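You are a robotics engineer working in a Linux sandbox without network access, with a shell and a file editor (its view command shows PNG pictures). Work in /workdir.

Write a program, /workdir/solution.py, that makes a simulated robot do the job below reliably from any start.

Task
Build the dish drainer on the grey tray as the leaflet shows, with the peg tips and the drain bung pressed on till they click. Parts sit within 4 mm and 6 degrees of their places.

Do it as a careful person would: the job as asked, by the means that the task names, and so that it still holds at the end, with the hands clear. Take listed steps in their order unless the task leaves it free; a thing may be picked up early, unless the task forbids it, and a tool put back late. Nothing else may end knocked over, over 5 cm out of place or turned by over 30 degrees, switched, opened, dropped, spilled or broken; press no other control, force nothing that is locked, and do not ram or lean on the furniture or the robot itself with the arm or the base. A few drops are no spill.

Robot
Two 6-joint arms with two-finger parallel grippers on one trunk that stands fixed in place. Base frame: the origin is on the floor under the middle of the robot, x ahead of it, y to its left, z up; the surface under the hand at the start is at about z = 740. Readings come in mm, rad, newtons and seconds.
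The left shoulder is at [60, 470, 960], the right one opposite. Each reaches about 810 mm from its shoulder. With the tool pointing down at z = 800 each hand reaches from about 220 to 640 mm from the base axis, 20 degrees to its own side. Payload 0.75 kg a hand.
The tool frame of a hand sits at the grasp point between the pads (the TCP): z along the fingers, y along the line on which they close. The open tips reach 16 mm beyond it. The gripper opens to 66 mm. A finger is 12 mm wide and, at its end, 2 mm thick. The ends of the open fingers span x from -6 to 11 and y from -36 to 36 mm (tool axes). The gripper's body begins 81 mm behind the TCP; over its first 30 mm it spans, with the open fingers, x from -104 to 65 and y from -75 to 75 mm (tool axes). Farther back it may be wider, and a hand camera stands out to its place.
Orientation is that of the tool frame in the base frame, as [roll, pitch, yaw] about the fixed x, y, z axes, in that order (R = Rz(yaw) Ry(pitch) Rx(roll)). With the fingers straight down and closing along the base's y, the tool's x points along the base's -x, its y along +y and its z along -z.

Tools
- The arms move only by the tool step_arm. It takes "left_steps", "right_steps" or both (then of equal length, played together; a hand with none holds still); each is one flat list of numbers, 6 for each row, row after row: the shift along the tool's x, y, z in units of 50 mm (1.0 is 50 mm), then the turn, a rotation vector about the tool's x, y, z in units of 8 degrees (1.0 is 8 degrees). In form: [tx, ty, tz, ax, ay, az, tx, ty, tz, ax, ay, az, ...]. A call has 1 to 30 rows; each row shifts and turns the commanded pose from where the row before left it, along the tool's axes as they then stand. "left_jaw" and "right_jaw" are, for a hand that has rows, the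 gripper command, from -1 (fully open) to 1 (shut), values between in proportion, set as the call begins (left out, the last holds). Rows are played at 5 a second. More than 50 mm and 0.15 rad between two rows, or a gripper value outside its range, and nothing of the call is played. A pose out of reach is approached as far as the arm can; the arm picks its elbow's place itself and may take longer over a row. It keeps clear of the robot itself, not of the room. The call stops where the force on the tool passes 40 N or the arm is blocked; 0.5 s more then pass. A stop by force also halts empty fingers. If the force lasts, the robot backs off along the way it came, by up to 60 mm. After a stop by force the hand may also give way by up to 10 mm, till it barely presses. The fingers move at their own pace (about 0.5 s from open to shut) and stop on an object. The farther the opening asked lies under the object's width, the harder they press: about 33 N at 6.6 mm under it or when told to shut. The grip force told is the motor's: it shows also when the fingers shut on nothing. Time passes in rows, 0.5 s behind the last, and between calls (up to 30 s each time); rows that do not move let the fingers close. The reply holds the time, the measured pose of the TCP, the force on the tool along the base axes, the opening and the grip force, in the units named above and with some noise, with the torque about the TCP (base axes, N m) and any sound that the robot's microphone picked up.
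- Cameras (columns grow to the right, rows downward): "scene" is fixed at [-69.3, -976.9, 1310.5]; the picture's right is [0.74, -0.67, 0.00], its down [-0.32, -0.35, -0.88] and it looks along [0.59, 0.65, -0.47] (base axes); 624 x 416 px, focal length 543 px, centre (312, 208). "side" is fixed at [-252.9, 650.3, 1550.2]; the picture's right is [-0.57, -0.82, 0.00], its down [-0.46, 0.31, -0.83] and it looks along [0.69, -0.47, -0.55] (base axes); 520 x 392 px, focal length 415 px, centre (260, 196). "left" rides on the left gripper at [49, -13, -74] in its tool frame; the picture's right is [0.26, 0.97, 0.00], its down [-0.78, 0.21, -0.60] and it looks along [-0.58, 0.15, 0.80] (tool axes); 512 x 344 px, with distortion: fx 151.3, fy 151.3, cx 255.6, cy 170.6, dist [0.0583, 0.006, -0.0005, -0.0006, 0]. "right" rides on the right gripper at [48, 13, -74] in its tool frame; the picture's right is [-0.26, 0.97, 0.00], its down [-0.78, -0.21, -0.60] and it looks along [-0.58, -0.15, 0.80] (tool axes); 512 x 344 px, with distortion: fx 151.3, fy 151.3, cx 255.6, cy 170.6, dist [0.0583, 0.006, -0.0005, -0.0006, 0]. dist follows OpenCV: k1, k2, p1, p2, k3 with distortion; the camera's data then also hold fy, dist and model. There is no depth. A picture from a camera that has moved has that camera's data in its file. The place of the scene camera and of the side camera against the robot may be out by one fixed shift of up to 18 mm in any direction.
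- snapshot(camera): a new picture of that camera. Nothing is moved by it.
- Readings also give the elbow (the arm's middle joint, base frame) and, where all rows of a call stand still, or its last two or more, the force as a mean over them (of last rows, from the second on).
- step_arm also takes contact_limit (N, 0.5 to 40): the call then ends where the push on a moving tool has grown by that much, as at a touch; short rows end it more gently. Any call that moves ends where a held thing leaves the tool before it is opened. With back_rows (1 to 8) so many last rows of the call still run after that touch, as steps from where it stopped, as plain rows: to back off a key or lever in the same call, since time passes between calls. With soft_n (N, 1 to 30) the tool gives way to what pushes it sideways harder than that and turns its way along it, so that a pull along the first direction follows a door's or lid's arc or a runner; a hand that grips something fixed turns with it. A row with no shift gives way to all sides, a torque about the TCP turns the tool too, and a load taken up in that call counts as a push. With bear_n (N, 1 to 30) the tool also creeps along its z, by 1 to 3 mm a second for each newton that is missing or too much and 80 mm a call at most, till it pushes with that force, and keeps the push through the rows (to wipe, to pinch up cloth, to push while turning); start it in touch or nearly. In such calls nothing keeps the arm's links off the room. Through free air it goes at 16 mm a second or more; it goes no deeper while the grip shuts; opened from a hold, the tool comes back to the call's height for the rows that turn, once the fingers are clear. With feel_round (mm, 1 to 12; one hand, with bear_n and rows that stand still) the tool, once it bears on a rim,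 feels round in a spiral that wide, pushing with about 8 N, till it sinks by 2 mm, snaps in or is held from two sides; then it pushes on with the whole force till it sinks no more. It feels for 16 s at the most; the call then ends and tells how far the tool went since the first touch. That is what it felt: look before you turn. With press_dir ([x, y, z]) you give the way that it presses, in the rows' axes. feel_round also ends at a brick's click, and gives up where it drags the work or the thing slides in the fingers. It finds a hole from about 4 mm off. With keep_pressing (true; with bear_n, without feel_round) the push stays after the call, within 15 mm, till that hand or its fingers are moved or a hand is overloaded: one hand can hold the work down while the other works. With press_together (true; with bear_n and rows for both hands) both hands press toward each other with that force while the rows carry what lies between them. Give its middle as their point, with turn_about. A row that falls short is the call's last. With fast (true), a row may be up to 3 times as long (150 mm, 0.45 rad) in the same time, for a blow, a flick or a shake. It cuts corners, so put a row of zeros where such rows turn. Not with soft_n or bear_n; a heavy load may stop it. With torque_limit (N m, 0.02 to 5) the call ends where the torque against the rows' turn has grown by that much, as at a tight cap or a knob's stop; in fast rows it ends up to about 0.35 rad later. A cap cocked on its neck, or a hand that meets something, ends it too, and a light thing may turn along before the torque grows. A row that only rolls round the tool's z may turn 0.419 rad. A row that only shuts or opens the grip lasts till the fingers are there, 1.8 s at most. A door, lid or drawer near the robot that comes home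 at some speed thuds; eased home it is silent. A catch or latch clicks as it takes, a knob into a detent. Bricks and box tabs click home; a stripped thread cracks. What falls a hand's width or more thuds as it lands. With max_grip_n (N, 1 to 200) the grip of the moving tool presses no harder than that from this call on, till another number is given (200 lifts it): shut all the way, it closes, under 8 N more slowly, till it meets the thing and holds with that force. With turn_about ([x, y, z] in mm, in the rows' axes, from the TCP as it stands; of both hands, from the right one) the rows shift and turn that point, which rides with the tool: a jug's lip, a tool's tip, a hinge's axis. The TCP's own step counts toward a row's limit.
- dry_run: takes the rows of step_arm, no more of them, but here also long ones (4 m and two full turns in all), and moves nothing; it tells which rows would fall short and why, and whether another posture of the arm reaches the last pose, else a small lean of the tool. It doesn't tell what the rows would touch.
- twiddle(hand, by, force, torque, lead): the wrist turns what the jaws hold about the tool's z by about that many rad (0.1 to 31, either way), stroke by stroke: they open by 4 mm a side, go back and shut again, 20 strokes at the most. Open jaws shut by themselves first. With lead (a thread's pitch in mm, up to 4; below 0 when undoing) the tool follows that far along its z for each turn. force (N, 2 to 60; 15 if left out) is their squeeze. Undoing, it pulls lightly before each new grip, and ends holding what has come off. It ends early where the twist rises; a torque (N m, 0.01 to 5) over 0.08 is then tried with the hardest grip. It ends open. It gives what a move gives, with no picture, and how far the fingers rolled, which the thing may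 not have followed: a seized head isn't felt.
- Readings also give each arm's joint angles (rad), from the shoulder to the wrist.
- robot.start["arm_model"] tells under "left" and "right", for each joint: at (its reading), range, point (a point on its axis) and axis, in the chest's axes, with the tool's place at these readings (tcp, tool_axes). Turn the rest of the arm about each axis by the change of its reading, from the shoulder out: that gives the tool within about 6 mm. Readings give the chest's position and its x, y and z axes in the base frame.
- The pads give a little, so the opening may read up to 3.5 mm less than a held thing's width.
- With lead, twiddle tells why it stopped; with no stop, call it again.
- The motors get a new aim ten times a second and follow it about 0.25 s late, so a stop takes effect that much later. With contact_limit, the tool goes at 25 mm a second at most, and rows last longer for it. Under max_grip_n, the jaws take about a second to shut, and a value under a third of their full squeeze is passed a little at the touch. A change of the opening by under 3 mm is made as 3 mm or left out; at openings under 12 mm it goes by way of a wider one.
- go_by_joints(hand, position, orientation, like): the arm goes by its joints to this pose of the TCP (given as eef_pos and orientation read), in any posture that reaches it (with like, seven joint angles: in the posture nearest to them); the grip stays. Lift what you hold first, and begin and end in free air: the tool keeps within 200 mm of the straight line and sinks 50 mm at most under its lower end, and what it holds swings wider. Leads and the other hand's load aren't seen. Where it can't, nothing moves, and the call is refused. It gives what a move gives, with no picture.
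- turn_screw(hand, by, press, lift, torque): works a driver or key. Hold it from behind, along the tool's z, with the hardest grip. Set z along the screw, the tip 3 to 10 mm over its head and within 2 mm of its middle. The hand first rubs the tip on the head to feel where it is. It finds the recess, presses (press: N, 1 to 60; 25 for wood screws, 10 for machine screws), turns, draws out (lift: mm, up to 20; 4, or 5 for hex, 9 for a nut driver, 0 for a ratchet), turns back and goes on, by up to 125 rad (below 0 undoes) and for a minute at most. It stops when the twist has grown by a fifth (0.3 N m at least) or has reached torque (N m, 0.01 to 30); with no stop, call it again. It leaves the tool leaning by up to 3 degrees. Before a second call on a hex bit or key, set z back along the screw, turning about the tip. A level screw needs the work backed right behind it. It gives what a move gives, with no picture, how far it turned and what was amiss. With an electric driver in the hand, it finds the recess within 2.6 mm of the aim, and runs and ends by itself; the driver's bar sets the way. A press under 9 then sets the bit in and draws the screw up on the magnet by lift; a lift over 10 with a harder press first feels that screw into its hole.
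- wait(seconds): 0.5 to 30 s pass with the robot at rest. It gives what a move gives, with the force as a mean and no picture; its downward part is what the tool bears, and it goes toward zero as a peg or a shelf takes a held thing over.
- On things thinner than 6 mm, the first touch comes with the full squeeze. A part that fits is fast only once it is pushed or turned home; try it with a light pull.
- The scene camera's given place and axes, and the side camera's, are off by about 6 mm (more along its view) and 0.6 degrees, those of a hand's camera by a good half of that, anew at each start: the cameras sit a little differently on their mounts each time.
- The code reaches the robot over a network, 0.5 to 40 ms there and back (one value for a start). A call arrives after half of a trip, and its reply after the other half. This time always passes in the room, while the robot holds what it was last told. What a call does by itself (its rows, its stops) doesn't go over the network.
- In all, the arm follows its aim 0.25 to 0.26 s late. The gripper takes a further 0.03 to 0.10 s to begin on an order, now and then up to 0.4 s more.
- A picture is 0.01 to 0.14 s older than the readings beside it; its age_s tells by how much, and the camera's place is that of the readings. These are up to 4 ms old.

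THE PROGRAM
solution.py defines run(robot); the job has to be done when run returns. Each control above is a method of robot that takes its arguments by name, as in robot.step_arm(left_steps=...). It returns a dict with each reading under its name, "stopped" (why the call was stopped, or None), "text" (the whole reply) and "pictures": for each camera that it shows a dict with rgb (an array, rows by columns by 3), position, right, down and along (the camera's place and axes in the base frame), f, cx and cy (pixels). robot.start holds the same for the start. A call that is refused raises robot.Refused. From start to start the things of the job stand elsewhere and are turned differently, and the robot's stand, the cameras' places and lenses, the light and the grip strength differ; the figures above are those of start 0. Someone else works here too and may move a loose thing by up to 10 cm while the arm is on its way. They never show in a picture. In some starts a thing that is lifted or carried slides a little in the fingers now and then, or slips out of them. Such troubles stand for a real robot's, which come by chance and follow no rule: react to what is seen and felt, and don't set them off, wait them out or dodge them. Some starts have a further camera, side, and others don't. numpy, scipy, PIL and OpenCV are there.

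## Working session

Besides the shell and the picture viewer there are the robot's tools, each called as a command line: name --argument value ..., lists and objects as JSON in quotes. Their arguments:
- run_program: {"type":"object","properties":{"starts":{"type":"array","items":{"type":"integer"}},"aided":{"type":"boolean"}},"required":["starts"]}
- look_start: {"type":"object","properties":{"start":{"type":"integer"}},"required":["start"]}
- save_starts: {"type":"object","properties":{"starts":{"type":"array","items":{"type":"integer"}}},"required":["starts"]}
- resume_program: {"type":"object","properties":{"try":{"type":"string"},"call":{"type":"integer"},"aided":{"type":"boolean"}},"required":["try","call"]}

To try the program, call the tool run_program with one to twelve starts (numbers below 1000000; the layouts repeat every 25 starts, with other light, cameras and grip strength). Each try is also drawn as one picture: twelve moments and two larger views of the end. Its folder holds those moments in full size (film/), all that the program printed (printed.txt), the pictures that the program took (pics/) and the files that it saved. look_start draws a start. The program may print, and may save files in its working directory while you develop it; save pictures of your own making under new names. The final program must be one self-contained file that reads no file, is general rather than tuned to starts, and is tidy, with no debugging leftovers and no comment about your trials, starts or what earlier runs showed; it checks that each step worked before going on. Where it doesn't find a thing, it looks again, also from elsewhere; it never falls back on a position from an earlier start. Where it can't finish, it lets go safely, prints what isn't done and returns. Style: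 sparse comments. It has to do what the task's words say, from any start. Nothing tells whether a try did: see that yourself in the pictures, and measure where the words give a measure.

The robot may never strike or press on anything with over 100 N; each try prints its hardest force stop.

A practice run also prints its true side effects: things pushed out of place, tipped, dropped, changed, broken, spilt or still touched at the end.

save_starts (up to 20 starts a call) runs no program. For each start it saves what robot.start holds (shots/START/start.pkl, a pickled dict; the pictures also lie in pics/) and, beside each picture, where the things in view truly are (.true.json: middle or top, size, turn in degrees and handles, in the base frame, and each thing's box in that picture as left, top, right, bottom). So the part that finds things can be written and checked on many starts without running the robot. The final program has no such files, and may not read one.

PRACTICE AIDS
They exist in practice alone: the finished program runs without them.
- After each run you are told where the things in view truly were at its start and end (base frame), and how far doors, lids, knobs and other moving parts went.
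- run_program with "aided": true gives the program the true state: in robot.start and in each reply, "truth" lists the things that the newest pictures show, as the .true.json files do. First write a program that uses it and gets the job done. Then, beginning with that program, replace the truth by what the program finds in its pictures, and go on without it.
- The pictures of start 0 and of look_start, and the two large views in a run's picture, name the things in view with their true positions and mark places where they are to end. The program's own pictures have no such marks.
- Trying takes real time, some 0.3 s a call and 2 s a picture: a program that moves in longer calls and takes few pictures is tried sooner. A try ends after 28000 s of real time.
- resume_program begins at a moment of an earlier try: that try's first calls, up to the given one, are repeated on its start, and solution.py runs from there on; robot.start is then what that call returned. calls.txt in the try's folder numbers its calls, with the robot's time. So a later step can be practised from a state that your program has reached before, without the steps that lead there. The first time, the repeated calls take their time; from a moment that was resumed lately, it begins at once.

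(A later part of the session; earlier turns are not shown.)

View /workdir/dev/v/a.png

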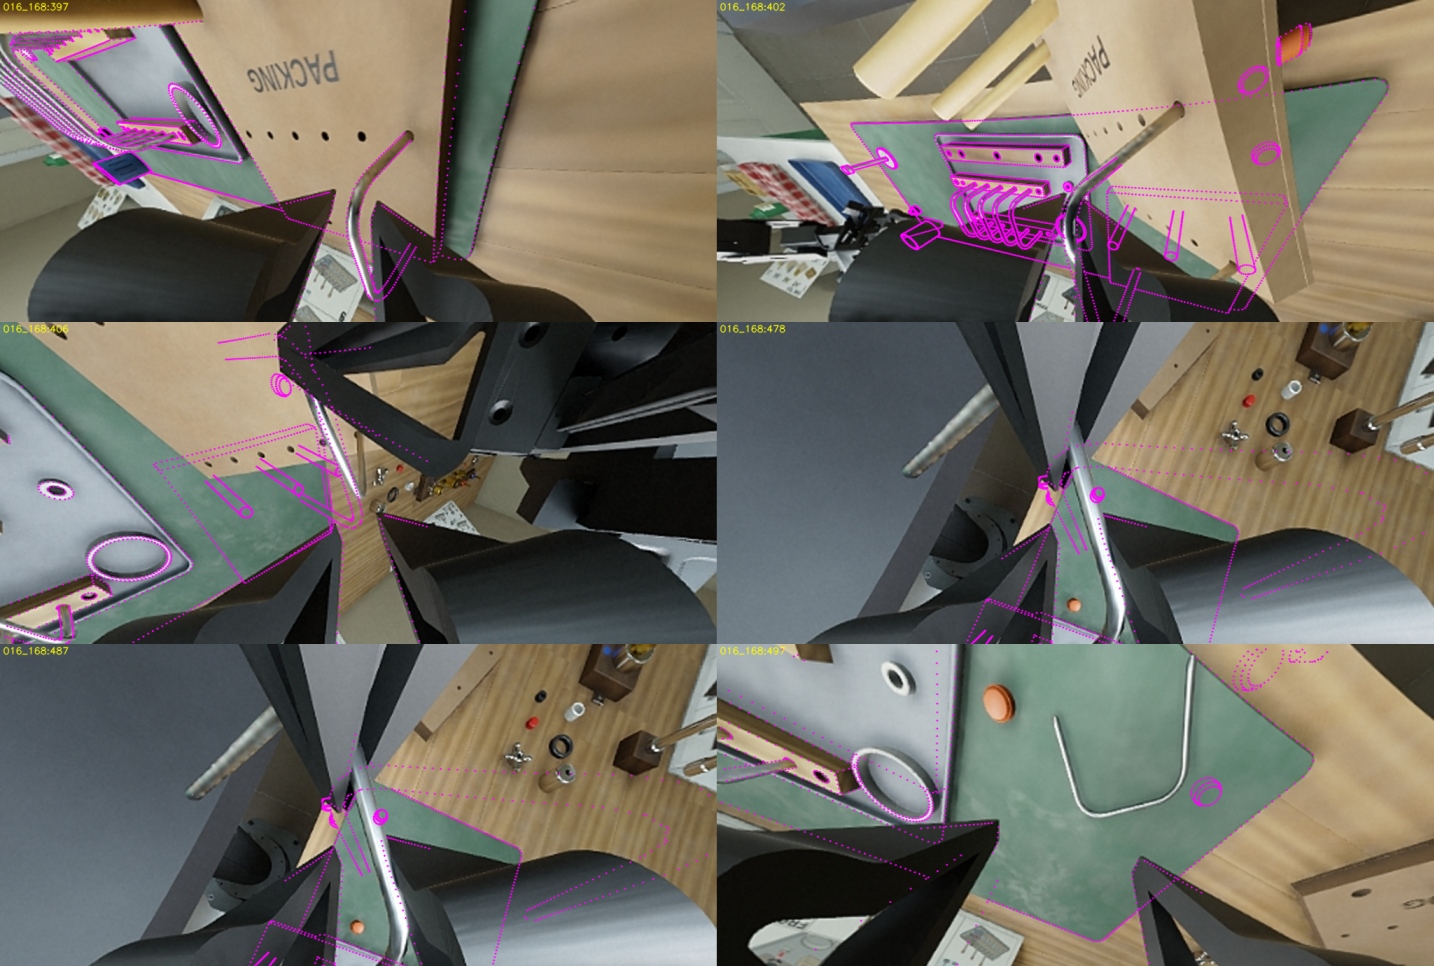

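```bash
cd /workdir; wc -l dev/src/*; cat dev/src/k_job.py
```

```text
    84 dev/src/a_math.py
   236 dev/src/b_shapes.py
   383 dev/src/c_vision.py
    80 dev/src/d_links.py
   100 dev/src/e_find.py
   174 dev/src/f_arm.py
    31 dev/src/g_solid.py
   195 dev/src/h_world.py
   316 dev/src/i_plan.py
   226 dev/src/j_moves.py
   448 dev/src/k_job.py
  2273 total
FLOOR = 5.0
FEELERS = np.array([(0, 0), (0, 0)] + [(np.cos(k * FULL / 6), np.sin(k * FULL / 6)) for k in (0, 3, 1, 4, 5, 2)])
DEPTHS = np.array([2.5, 5.5, 9, 14, 20, 28, 38, 48, 58])
TRIES = 10


class Fitting:
    """Lowers what an arm holds into a seat, which it enters by the given travel."""

    def __init__(self, world, arm, seat, travel, on=()):
        self.world, self.arm, self.thing, self.seat, self.travel, self.clicks = world, arm, arm.held, seat, travel, world.clicks
        self.snaps, self.viewer, self.pegs = self.thing.kind in SNAPPING and travel > 0, None, [t for t in on if t.kind == 'peg']
        self.turn = inv(seat()) @ world.offers(arm, self.thing, seat(), travel + 12, [present_grip(arm)])[1][0] @ self.thing.local

    def tool(self, height, aside=(0, 0), lean=(0, 0, 0)):
        """The tool's pose that has the thing's foot so far over its seat."""
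        T = pose((*aside, height)) @ self.seat() @ self.turn
        T = spin(lean, T[:3, 3]) @ T @ inv(self.thing.local)
        if strain(self.arm, T) >= NEVER and self.miss()[2] > self.travel:
            raise Setback(f'the {self.thing.kind} is held badly')
        return T

    def miss(self):
        return self.thing.T[:3, 3] - self.seat()[:3, 3]

    def engaged(self):
        """If the thing has got far enough into the seat."""
        return self.miss()[2] < (0.86 * self.travel if self.snaps else np.clip(self.travel - 6, 6, 11))

    def watch(self):
        world = self.world
        self.thing.loosen(CREEP / 4)
        world.watch(self.arm, *[world.tray] * (self.travel > 0), self.thing)
        if self.viewer:
            world.look(self.viewer, world.tray, self.thing)
        for peg in self.pegs:
            if world.amiss(peg, 0.38, 18):
                peg.lost = True
                raise Setback('the peg is not where it was')
        if self.travel and slippage(self.arm) >= BADLY:
            raise Setback(f'the {self.thing.kind} is held badly')

    def jostled(self):
        """Enters in the map that a touch may have shifted the thing and what it touched."""
        self.thing.loosen(CREEP)
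        self.world.tray.loosen([0.5, 0.5, 0, 0, 0, 0.003])
        for peg in self.pegs:
            peg.loosen([0, 0, 0, 0.015, 0.015, 0])

    def hover(self, aside, lean=(0, 0, 0)):
        """Comes to rest just over the seat's mouth."""
        self.arm.settle(self.tool(self.travel + 5, aside, lean), EZ * 6)
        self.watch()
        for _ in range(4):
            self.arm.settle(self.tool(self.travel + 2.5 + 6 * norm(lean), aside, lean), EZ * 6)
            if norm(self.miss()[:2] - aside) < (0.45 if self.travel else 3):
                break
        self.world.trace('near', aside, self.miss(), quality([self.thing]))

    def sink(self, depths, aside, lean=(0, 0, 0), slack=2.2):
        """Goes down by steps till the thing stays behind."""
        for height in self.travel - depths:
            before = self.miss()[2]
            if height < before - 0.5:
                self.world.checked(self.arm, self.arm.advance(self.tool(height, aside, lean)))
                self.world.trace('down', height, self.miss(), self.arm.force, self.arm.width)
                if self.miss()[2] > max(height + slack, min(self.travel - 1.5, before - 1)):
                    break

    def hook(self, number):
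        """Dips the edge of a leaning foot into the hole, draws it against the hole's wall and rights it there."""
        arm, travel, scene, hand = self.arm, self.travel, self.world.scene(self.arm), hand_solid(self.arm.grip.opening)
        ways = about(2, np.arange(8) * FULL / 8)[:, :3, 0]
        tools = [spin(np.cross(EZ, way) * 10 * DEG, self.seat()[:3, 3] + EZ * travel) @ self.tool(travel) for way in ways]
        costs = np.array([strain(arm, T) + crowding(scene.gap(hand, T) - 4) for T in tools])
        way = ways[np.argmin(costs + min(number, 2) * self.world.random.random(8))]
        lean, short = np.cross(EZ, way) * 10 * DEG, -2.3 * way[:2]
        self.world.glide(arm, self.tool(travel + 11, short, lean))
        self.hover(short, lean)
        self.sink(np.array([0.5, 2, 3.5]), short, lean, 1.2)
        touch, mouth, shares = self.miss()[2], self.thing.T[:3, 3], np.r_[np.linspace(0, 1, 8), 1]
        for poses, drags in (([self.tool(touch - 1.5 * s, short * (1 - s), lean) for s in shares], shares),
                             ([self.tool(touch - 1.5 - 4 * s, (0, 0), lean * (1 - s)) for s in shares], 1 - shares ** 2)):
            self.world.checked(arm, arm.bear_along(poses, np.outer(drags[1:], 2.4 * way) - 1.5 * EZ, mouth))
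        arm.turning = np.sign(arm.links.solve(self.tool(travel - 8)) - arm.links.solve(self.tool(travel - 4)))

    def lower(self):
        """Tries gently, and a little aside each time, till the thing is in."""
        world, travel = self.world, self.travel
        world.come_over(self.arm, self.tool(travel + 12))
        world.travel(self.arm, self.tool(travel + 12))
        self.thing.loosen(CREEP)
        if self.snaps:
            self.viewer = world.call_viewer(self.arm)
        self.watch()
        if self.snaps:
            self.arm.anchor(self.tool(travel + 8))
            world.jaws(self.arm, 0)
            self.thing.loosen([0.5, 0.2, 1, 0.01, 0.02, 0.01])
        bearing = np.arctan2(*(self.arm.camera.T - self.thing.T)[1::-1, 3]) + 0.5 * self.arm.misses
        asides = (1.6 + 1.1 * (self.arm.misses % 2)) * FEELERS[:None if travel else 2] @ about(2, bearing)[:2, :2].T
        self.arm.misses += 1
        for number, aside in enumerate(asides):
            if number == 2 and not self.viewer:
                world.glide(self.arm, self.tool(travel + 12), 5)
                self.viewer = world.call_viewer(self.arm)
                self.thing.loosen(np.divide(SLIDE, 3) * bool(self.viewer))
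                self.watch()
            if self.thing.kind == 'peg':
                self.hook(number)
                aside = (0, 0)
            else:
                self.hover(aside)
            self.sink(np.r_[DEPTHS[DEPTHS < travel - 2], travel + 0.5], aside)
            self.jostled()
            if self.engaged() and (self.press() if self.snaps else not travel or self.stands()):
                return
            if self.miss()[2] < travel - 4:
                world.glide(self.arm, self.tool(travel + 6), 5)
        raise Setback(f'the {self.thing.kind} did not go in')

    def stands(self):
        """Looks if the thing is really in, and has not given way in the fingers instead."""
        world, thing, before = self.world, self.thing, quality([self.thing])
        world.look(self.arm, world.tray, thing)
        shift, turn = offset(self.seat() @ nearest_turn(thing, self.seat()) @ pose(thing.shape.middle), thing.T @ pose(thing.shape.middle))
        world.trace('seated', thing.kind, self.miss(), before, quality([thing]), shift, turn / DEG)
        return not world.amiss(thing, 0.55 * before) and self.engaged() and norm(shift[:2]) < 3.5 and norm(turn) < 6 * DEG

    def press(self):
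        """Presses straight down, harder and harder, unless the thing only stands on the rim; tells if it clicked."""
        world, arm, T, drift = self.world, self.arm, self.tool(0), np.zeros(3)
        for force in range(6, 31, 4):
            reply = arm.advance(pose(-drift) @ raised(T, arm.T[2, 3] - T[2, 3] - 1), arm.push_for(-EZ * force, self.thing.T[:3, 3]))
            drift += (arm.T - T)[:3, 3] * [0.6, 0.6, 0]
            world.trace('push', force, arm.T[:3, 3] - T[:3, 3], arm.force, arm.width, reply['text'])
            if world.clicks > self.clicks or not -4 < self.miss()[2] < 7.5:
                break
        arm.anchor(raised(T, self.miss()[2]))
        self.jostled()
        if world.clicks == self.clicks and force > 6:
            world.glide(arm, self.tool(self.travel + 12), 5)
            self.thing.loosen(SLIDE)
            raise Setback(f'the {self.thing.kind} did not click')
        return world.clicks > self.clicks


class Builder(Mover):
    """The steps of the leaflet."""

    def trace(self, *words):
        pass

    def list_steps(self):
        """Each step has a kind of part, its seat on the tray, how far it goes in, and the steps that it rests on."""
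        def steps(kind, seats, travel, on=()):
            seats = sorted(seats, key=lambda T: -norm(carry(self.tray.T, T[:3, 3]) - self.right.links.shoulder))
            return [SimpleNamespace(kind=kind, seat=T, travel=travel, on=list(on), part=None, tries=0) for T in seats]

        rails = steps('hoop rail', [pose((D.hx, y, FLOOR)) for y in (D.hy0, D.hy1)], 17)
        peg_rail = steps('peg rail', [pose((0, D.py, FLOOR))], 17)
        hoops = steps('hoop', [pose((D.hx + x, -28, FLOOR), EZ * np.pi / 2) for x in range(-85, 86, 34)], 22, rails)
        pegs = steps('peg', [pose((x, D.py, FLOOR)) for x in (-85, 0, 85)], 24, peg_rail)
        tips = [steps('tip', [raised(peg.seat, 106.5)], 11.5, [peg])[0] for peg in pegs]
        bung = steps('bung', [pose((D.boss_x, D.boss_y, FLOOR))], 8.3)
        cup = steps('cup', [pose((D.ring_x, D.ring_y, FLOOR))], 13)
        return rails + peg_rail + hoops + pegs + tips + bung + cup + steps('strainer', [raised(cup[0].seat, 4)], 68, cup)

    def seat(self, step):
        """Where a step's part has to go, by where the parts under it really sit."""
        T = self.tray.T @ step.seat
        moves = [under.part.T @ inv(self.tray.T @ under.seat @ nearest_turn(under.part, self.tray.T @ under.seat)) for under in step.on]
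        if step.kind == 'hoop':
            feet = [carry(move, carry(self.tray.T, np.array([step.seat[0, 3], under.seat[1, 3], 25])))
                    for move, under in zip(moves, step.on)]
            across = unit((feet[0] - feet[1]) * [1, 1, 0])
            return from_axes(np.r_[np.mean(feet, 0)[:2], T[2, 3]], across * np.sign(across @ T[:3, 0]),
                             np.cross(EZ, across) * np.sign(across @ T[:3, 0]), EZ)
        mouth = T[:3, 3] + EZ * step.travel
        return pose(carry(moves[0], mouth) - mouth) @ T if moves else T

    def sits(self, step, part):
        """If the part is in its place."""
        T = self.seat(step) @ nearest_turn(part, self.seat(step))
        shift = middle(part) - carry(T, part.shape.middle)
        axes = [2] if len(TURNS[part.kind]) > 2 else [0, 2]
        return norm(shift) < 4 and all(part.T[:3, i] @ T[:3, i] > np.cos(6 * DEG) for i in axes)

    def pin(self, step, part):
        """Enters in the map that the part is in the step's seat, with the play that it has there."""
        T, parent = self.seat(step), step.on[0].part if len(step.on) == 1 else self.tray
        local = inv(parent.T) @ T @ nearest_turn(part, T)
        tilt = 0.002 if 'rail' in part.kind else 0.025 if part.kind in ('hoop', 'peg') else 0.012
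        part.attach(parent, local, [0.3, 0.3, 0.8 if part.kind in SNAPPING else 0.2, tilt, tilt, 0.003], local[:3, 3])

    def watch(self, arm, *unsure):
        """Looks, and gives up the attempt if something is not where the map has it."""
        self.look(arm, *unsure)
        for thing in unsure:
            thing.lost = thing.parent not in self.arms and self.amiss(thing, 0.55)
        for thing in self.sought() + [t for t in unsure if t.lost]:
            raise Setback(f'the {thing.kind} is not where it was')

    def sought(self):
        """The lost things, the biggest first; low ones wait till the hands are empty, since a load blocks the view."""
        lost = [t for t in self.things if t.lost and t not in self.missing]
        busy = any(arm.held for arm in self.arms)
        return sorted((t for t in lost if not (busy and t.kind in SNAPPING)), key=lambda t: -t.shape.size)

    def come_over(self, arm, T, opening=None):
        """Stops well above a pose, to see that the way down is free."""
        self.make_room(arm, T[:3, 3])
        if norm(arm.T[:3, 3] - T[:3, 3]) > 70:
            above = arm.links.tool(arm.nearest(raised(T, 55)))
            if strain(arm, above) < NEVER and self.scene(arm).gap(loaded(arm, opening or arm.width), above) > 8:
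                self.travel(arm, above, opening)
                self.watch(arm, *filter(None, [arm.held]))

    def close_on(self, arm, thing, grip, relative):
        """Brings the open hand from close by to its pose relative to the thing, and shuts it."""
        for _ in range(2):
            self.watch(arm, thing)
            shift, _ = offset(arm.T, thing.T @ relative @ BACK)
            if norm(shift) < 4:
                break
            self.glide(arm, thing.T @ relative @ BACK)
        self.glide(arm, thing.T @ relative @ pose(-EZ * 12))
        self.look(arm, thing)
        arm.settle(thing.T @ relative, -arm.T[:3, 2] * 10)
        if norm(offset(arm.T, thing.T @ relative)[0]) > 1.5:
            arm.settle(thing.T @ relative, -arm.T[:3, 2] * 6)
        arm.anchor(thing.T @ relative)
        self.jaws(arm, 0, SQUEEZE.get(thing.kind, 200))
        if not 0.4 * grip.width < arm.width < grip.width + 4:
            self.jaws(arm, grip.opening)
            thing.lost, thing.level = thing.parent not in self.arms, 1
            raise Setback(f'the grip missed the {thing.kind}')

    def fetch(self, thing, plan):
        arm, relative = plan.arm, inv(thing.T) @ plan.tool
        self.worn[arm, id(plan.grip)] += 1
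        self.come_over(arm, thing.T @ relative @ BACK, plan.grip.opening)
        self.travel(arm, thing.T @ relative @ BACK, plan.grip.opening)
        thing.loosen([1, 1, 0.5, 0.005, 0.005, 0.01])
        self.close_on(arm, thing, plan.grip, relative)
        T, under = arm.T, self.family([self.tray]) if self.over_tray(middle(thing)) else []
        self.take_up(arm, thing, plan.grip)
        self.glide(arm, raised(T, 32), 8)
        self.look(arm, thing)
        if any(t.lost for t in under):
            self.glide(arm, T, 5)
            self.release(arm)
            raise Setback(f'the {thing.kind} is caught')

    def hand_over(self, thing, plan):
        giver, taker, passing = plan.arm, plan.passing.taker, plan.passing
        relative = nearest_turn(thing, giver.T @ inv(plan.grip.T)).T @ plan.grip.T @ inv(passing.giving) @ passing.taking
        self.worn[taker, id(passing.grip)] += 1.5
        self.make_room(giver, passing.giving[:3, 3])
        self.travel(giver, passing.giving)
        thing.loosen(CREEP)
        self.look(giver, thing)
        if self.whim and thing.kind == 'hoop' and self.call_viewer(giver):
            self.look(taker, thing)
        self.travel(taker, thing.T @ relative @ BACK, passing.grip.opening)
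        giver.anchor()
        self.close_on(taker, thing, passing.grip, relative)
        self.jaws(giver, plan.grip.opening)
        giver.held = None
        self.take_up(taker, thing, passing.grip)
        self.glide(giver, giver.T @ BACK)
        self.look(taker, thing)
        self.park(giver)

    def release(self, arm):
        self.jaws(arm, arm.grip.opening)
        self.let_go(arm)

    def lay_down(self, arm, T, rest):
        """Lets go of what the hand holds at a pose, from which it comes to rest in another."""
        thing = arm.held
        Fitting(self, arm, lambda: T, 0).lower()
        self.release(arm)
        thing.local = inv(self.mat.T) @ rest @ inv(T) @ thing.T
        self.glide(arm, arm.T @ BACK)
        self.watch(arm, thing)

    def unload(self, arm):
        """Lays what the hand holds on a free spot of the mat, turned as it is."""
        thing, body = arm.held, loaded(arm, arm.grip.opening)
        spots, room = self.spots(thing)
        self.back_off(arm)
        for spot in spots[np.argsort(norm(spots - middle(thing)) - 10 * room.clip(max=30))[:40]]:
            T = pose(spot - middle(thing)) @ arm.T
            T = raised(T, spot[2] + 3 - (carry(T, body.probes[:, :3])[:, 2] - body.probes[:, 3]).min())
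            if max(strain(arm, T), strain(arm, raised(T, 40))) < NEVER and self.scene(arm).gap(body, T) > 2:
                self.make_room(arm, spot)
                self.travel(arm, raised(T, 40))
                self.glide(arm, T, 6)
                self.release(arm)
                thing.lost = True
                return self.glide(arm, raised(arm.T, 40))
        raise Setback(f'no room to lay the {thing.kind} down')

    def fit_in(self, arm, thing, step):
        fitting = Fitting(self, arm, lambda: self.seat(step), step.travel, [under.part for under in step.on])
        fitting.lower()
        if fitting.snaps:
            self.clicked.add(thing)
        short = fitting.miss()[2] > 3.5
        self.release(arm)
        self.pin(step, thing)
        self.tray.loosen([0.5, 0.5, 0, 0, 0, 0.003])
        self.glide(arm, arm.T @ BACK)
        self.look(arm, self.tray)
        self.trace('released', step.kind, thing.T[:3, 3] - self.seat(step)[:3, 3], quality([thing]), thing.shown, thing in self.clicked)
        if not fitting.snaps and (short or self.amiss(thing, 0.55) or not self.sits(step, thing)):
            self.recheck(step, thing)

    def recheck(self, step, part):
        """Looks from two more sides if a part is in its seat; if not, it is lost."""
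        part.lost = True
        views = self.views_of(middle(part), 45 + 0.45 * part.shape.size, 2, self.tray)
        self.pin(step, part)
        results = []
        for view in views:
            self.refit(view, part, [1, 1, 1, 0.04, 0.04, 0.01])
            results.append(copy.copy(part))
        part.lost = quality(results) < 0.5 or not self.sits(step, part)
        self.trace('rechecked', step.kind, part.T[:3, 3] - self.seat(step)[:3, 3], quality(results), len(views))

    def free(self, kind):
        return [t for t in self.parts(kind) if not t.lost and all(t is not step.part for step in self.steps)]

    def attempt(self, step):
        """Gets a part to the step's seat, by as many stages as it takes."""
        for arm in self.arms:
            if arm.held and arm.held.kind != step.kind:
                self.unload(arm)
        free = [arm.held for arm in self.arms if arm.held] or sorted(self.free(step.kind), key=lambda t: (
            not self.sits(step, t), t.parent is self.holder, self.failures[t], t.T[1, 3]))
        for _ in range(6):
            thing, plan = next(((t, plan) for t in free for plan in [self.plan(t, self.seat(step), step.travel + 12)] if plan), (None, None))
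            if plan is None:
                self.missing -= set(self.parts(step.kind))
                for t in free:
                    if t.parent in self.arms:
                        self.unload(t.parent)
                    t.lost = True
                raise Setback(f'no {step.kind} can be brought there')
            free = [thing]
            self.failures[thing] += 1
            self.trace('plan', step.kind, plan)
            if plan.arm.held is not thing:
                self.fetch(thing, plan)
            if hasattr(plan, 'passing'):
                self.hand_over(thing, plan)
            elif hasattr(plan, 'stop'):
                self.lay_down(plan.arm, plan.stop, plan.rest)
            else:
                return self.fit_in(plan.arm, thing, step)

    def recover(self):
        """Finds what was lost. Less is asked of a thing that shows poorly in this light."""
        for thing in self.sought():
            before = middle(thing)
            if not self.locate(thing):
                self.missing.add(thing)
            if thing.lost or norm(middle(thing) - before) < 3:
                thing.level = max(0.85 * thing.level, 0.6)

    def review(self):
        """Notes which steps are done, and returns those that are not."""
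        for step in self.steps:
            if step.part and (step.part.lost or step.part.parent in [self.mat, *self.arms]):
                step.part = None
            for part in self.free(step.kind) if not step.part and all(under.part for under in step.on) else ():
                if part.parent not in self.arms and self.sits(step, part) and (part in self.clicked or step.kind not in SNAPPING):
                    step.part = part
                    if part.parent is self.mat:
                        self.pin(step, part)
        return [step for step in self.steps if not step.part]

    def inspect(self):
        """Looks the drainer over once more; a part that does not show in its place is sought."""
        results = {step.part: [] for step in self.steps}

        def look():
            self.look(self.right, self.tray)
            for part in results:
                results[part].append(copy.copy(part))

        point = middle(self.tray) + EZ * 60
        bearing = np.arctan2(*(point - self.right.links.shoulder)[1::-1]) / DEG
        self.tour(self.right, [hand_pose(point, bearing + turn, 22, bearing + turn) @ pose((-28, 0, -150)) for turn in (-40, 0, 40)], look)
        self.trace('inspected', [round(quality(shots), 2) for shots in results.values()])
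        for step in self.steps:
            shots = results[step.part]
            if step.part not in self.clicked and quality(shots) < 0.45 and sum(shot.shown for shot in shots) > 25:
                self.recheck(step, step.part)

    def build(self):
        """Does the steps in their order, each till it is done or has failed too often."""
        self.missing, self.clicked, self.failures, self.steps = set(), set(), collections.Counter(), []
        self.survey()
        self.recover()
        self.steps, inspected, shaken = self.list_steps(), False, False
        self.trace('surveyed')
        for _ in range(TRIES * len(self.steps)):
            try:
                for arm in self.arms if shaken else ():
                    self.back_off(arm)
                shaken = False
                self.recover()
                pending = self.review()
                if pending and pending[0].tries < TRIES:
                    self.whim, inspected = min(pending[0].tries, 3), False
                    if not pending[0].tries:
                        self.worn.clear()
                    pending[0].tries += 1
                    if self.tray.lost:
                        self.missing.discard(self.tray)
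                    else:
                        self.attempt(pending[0])
                elif pending or inspected:
                    break
                else:
                    self.inspect()
                    inspected = True
            except (Setback, self.robot.Refused) as setback:
                self.trace('setback', str(setback))
                shaken = True

    def finish(self):
        """Frees the hands and takes them away."""
        for arm in self.arms:
            for action in (self.back_off, self.unload, self.unload, self.park, self.back_off, self.park):
                if arm.held or action != self.unload:
                    with contextlib.suppress(Setback, self.robot.Refused):
                        action(arm)


def run(robot):
    builder = Builder(robot)
    builder.build()
    builder.finish()
    pending = builder.review()
    print('Not done: ' + ', '.join(step.kind for step in pending) if pending else 'The drainer is built.')
```

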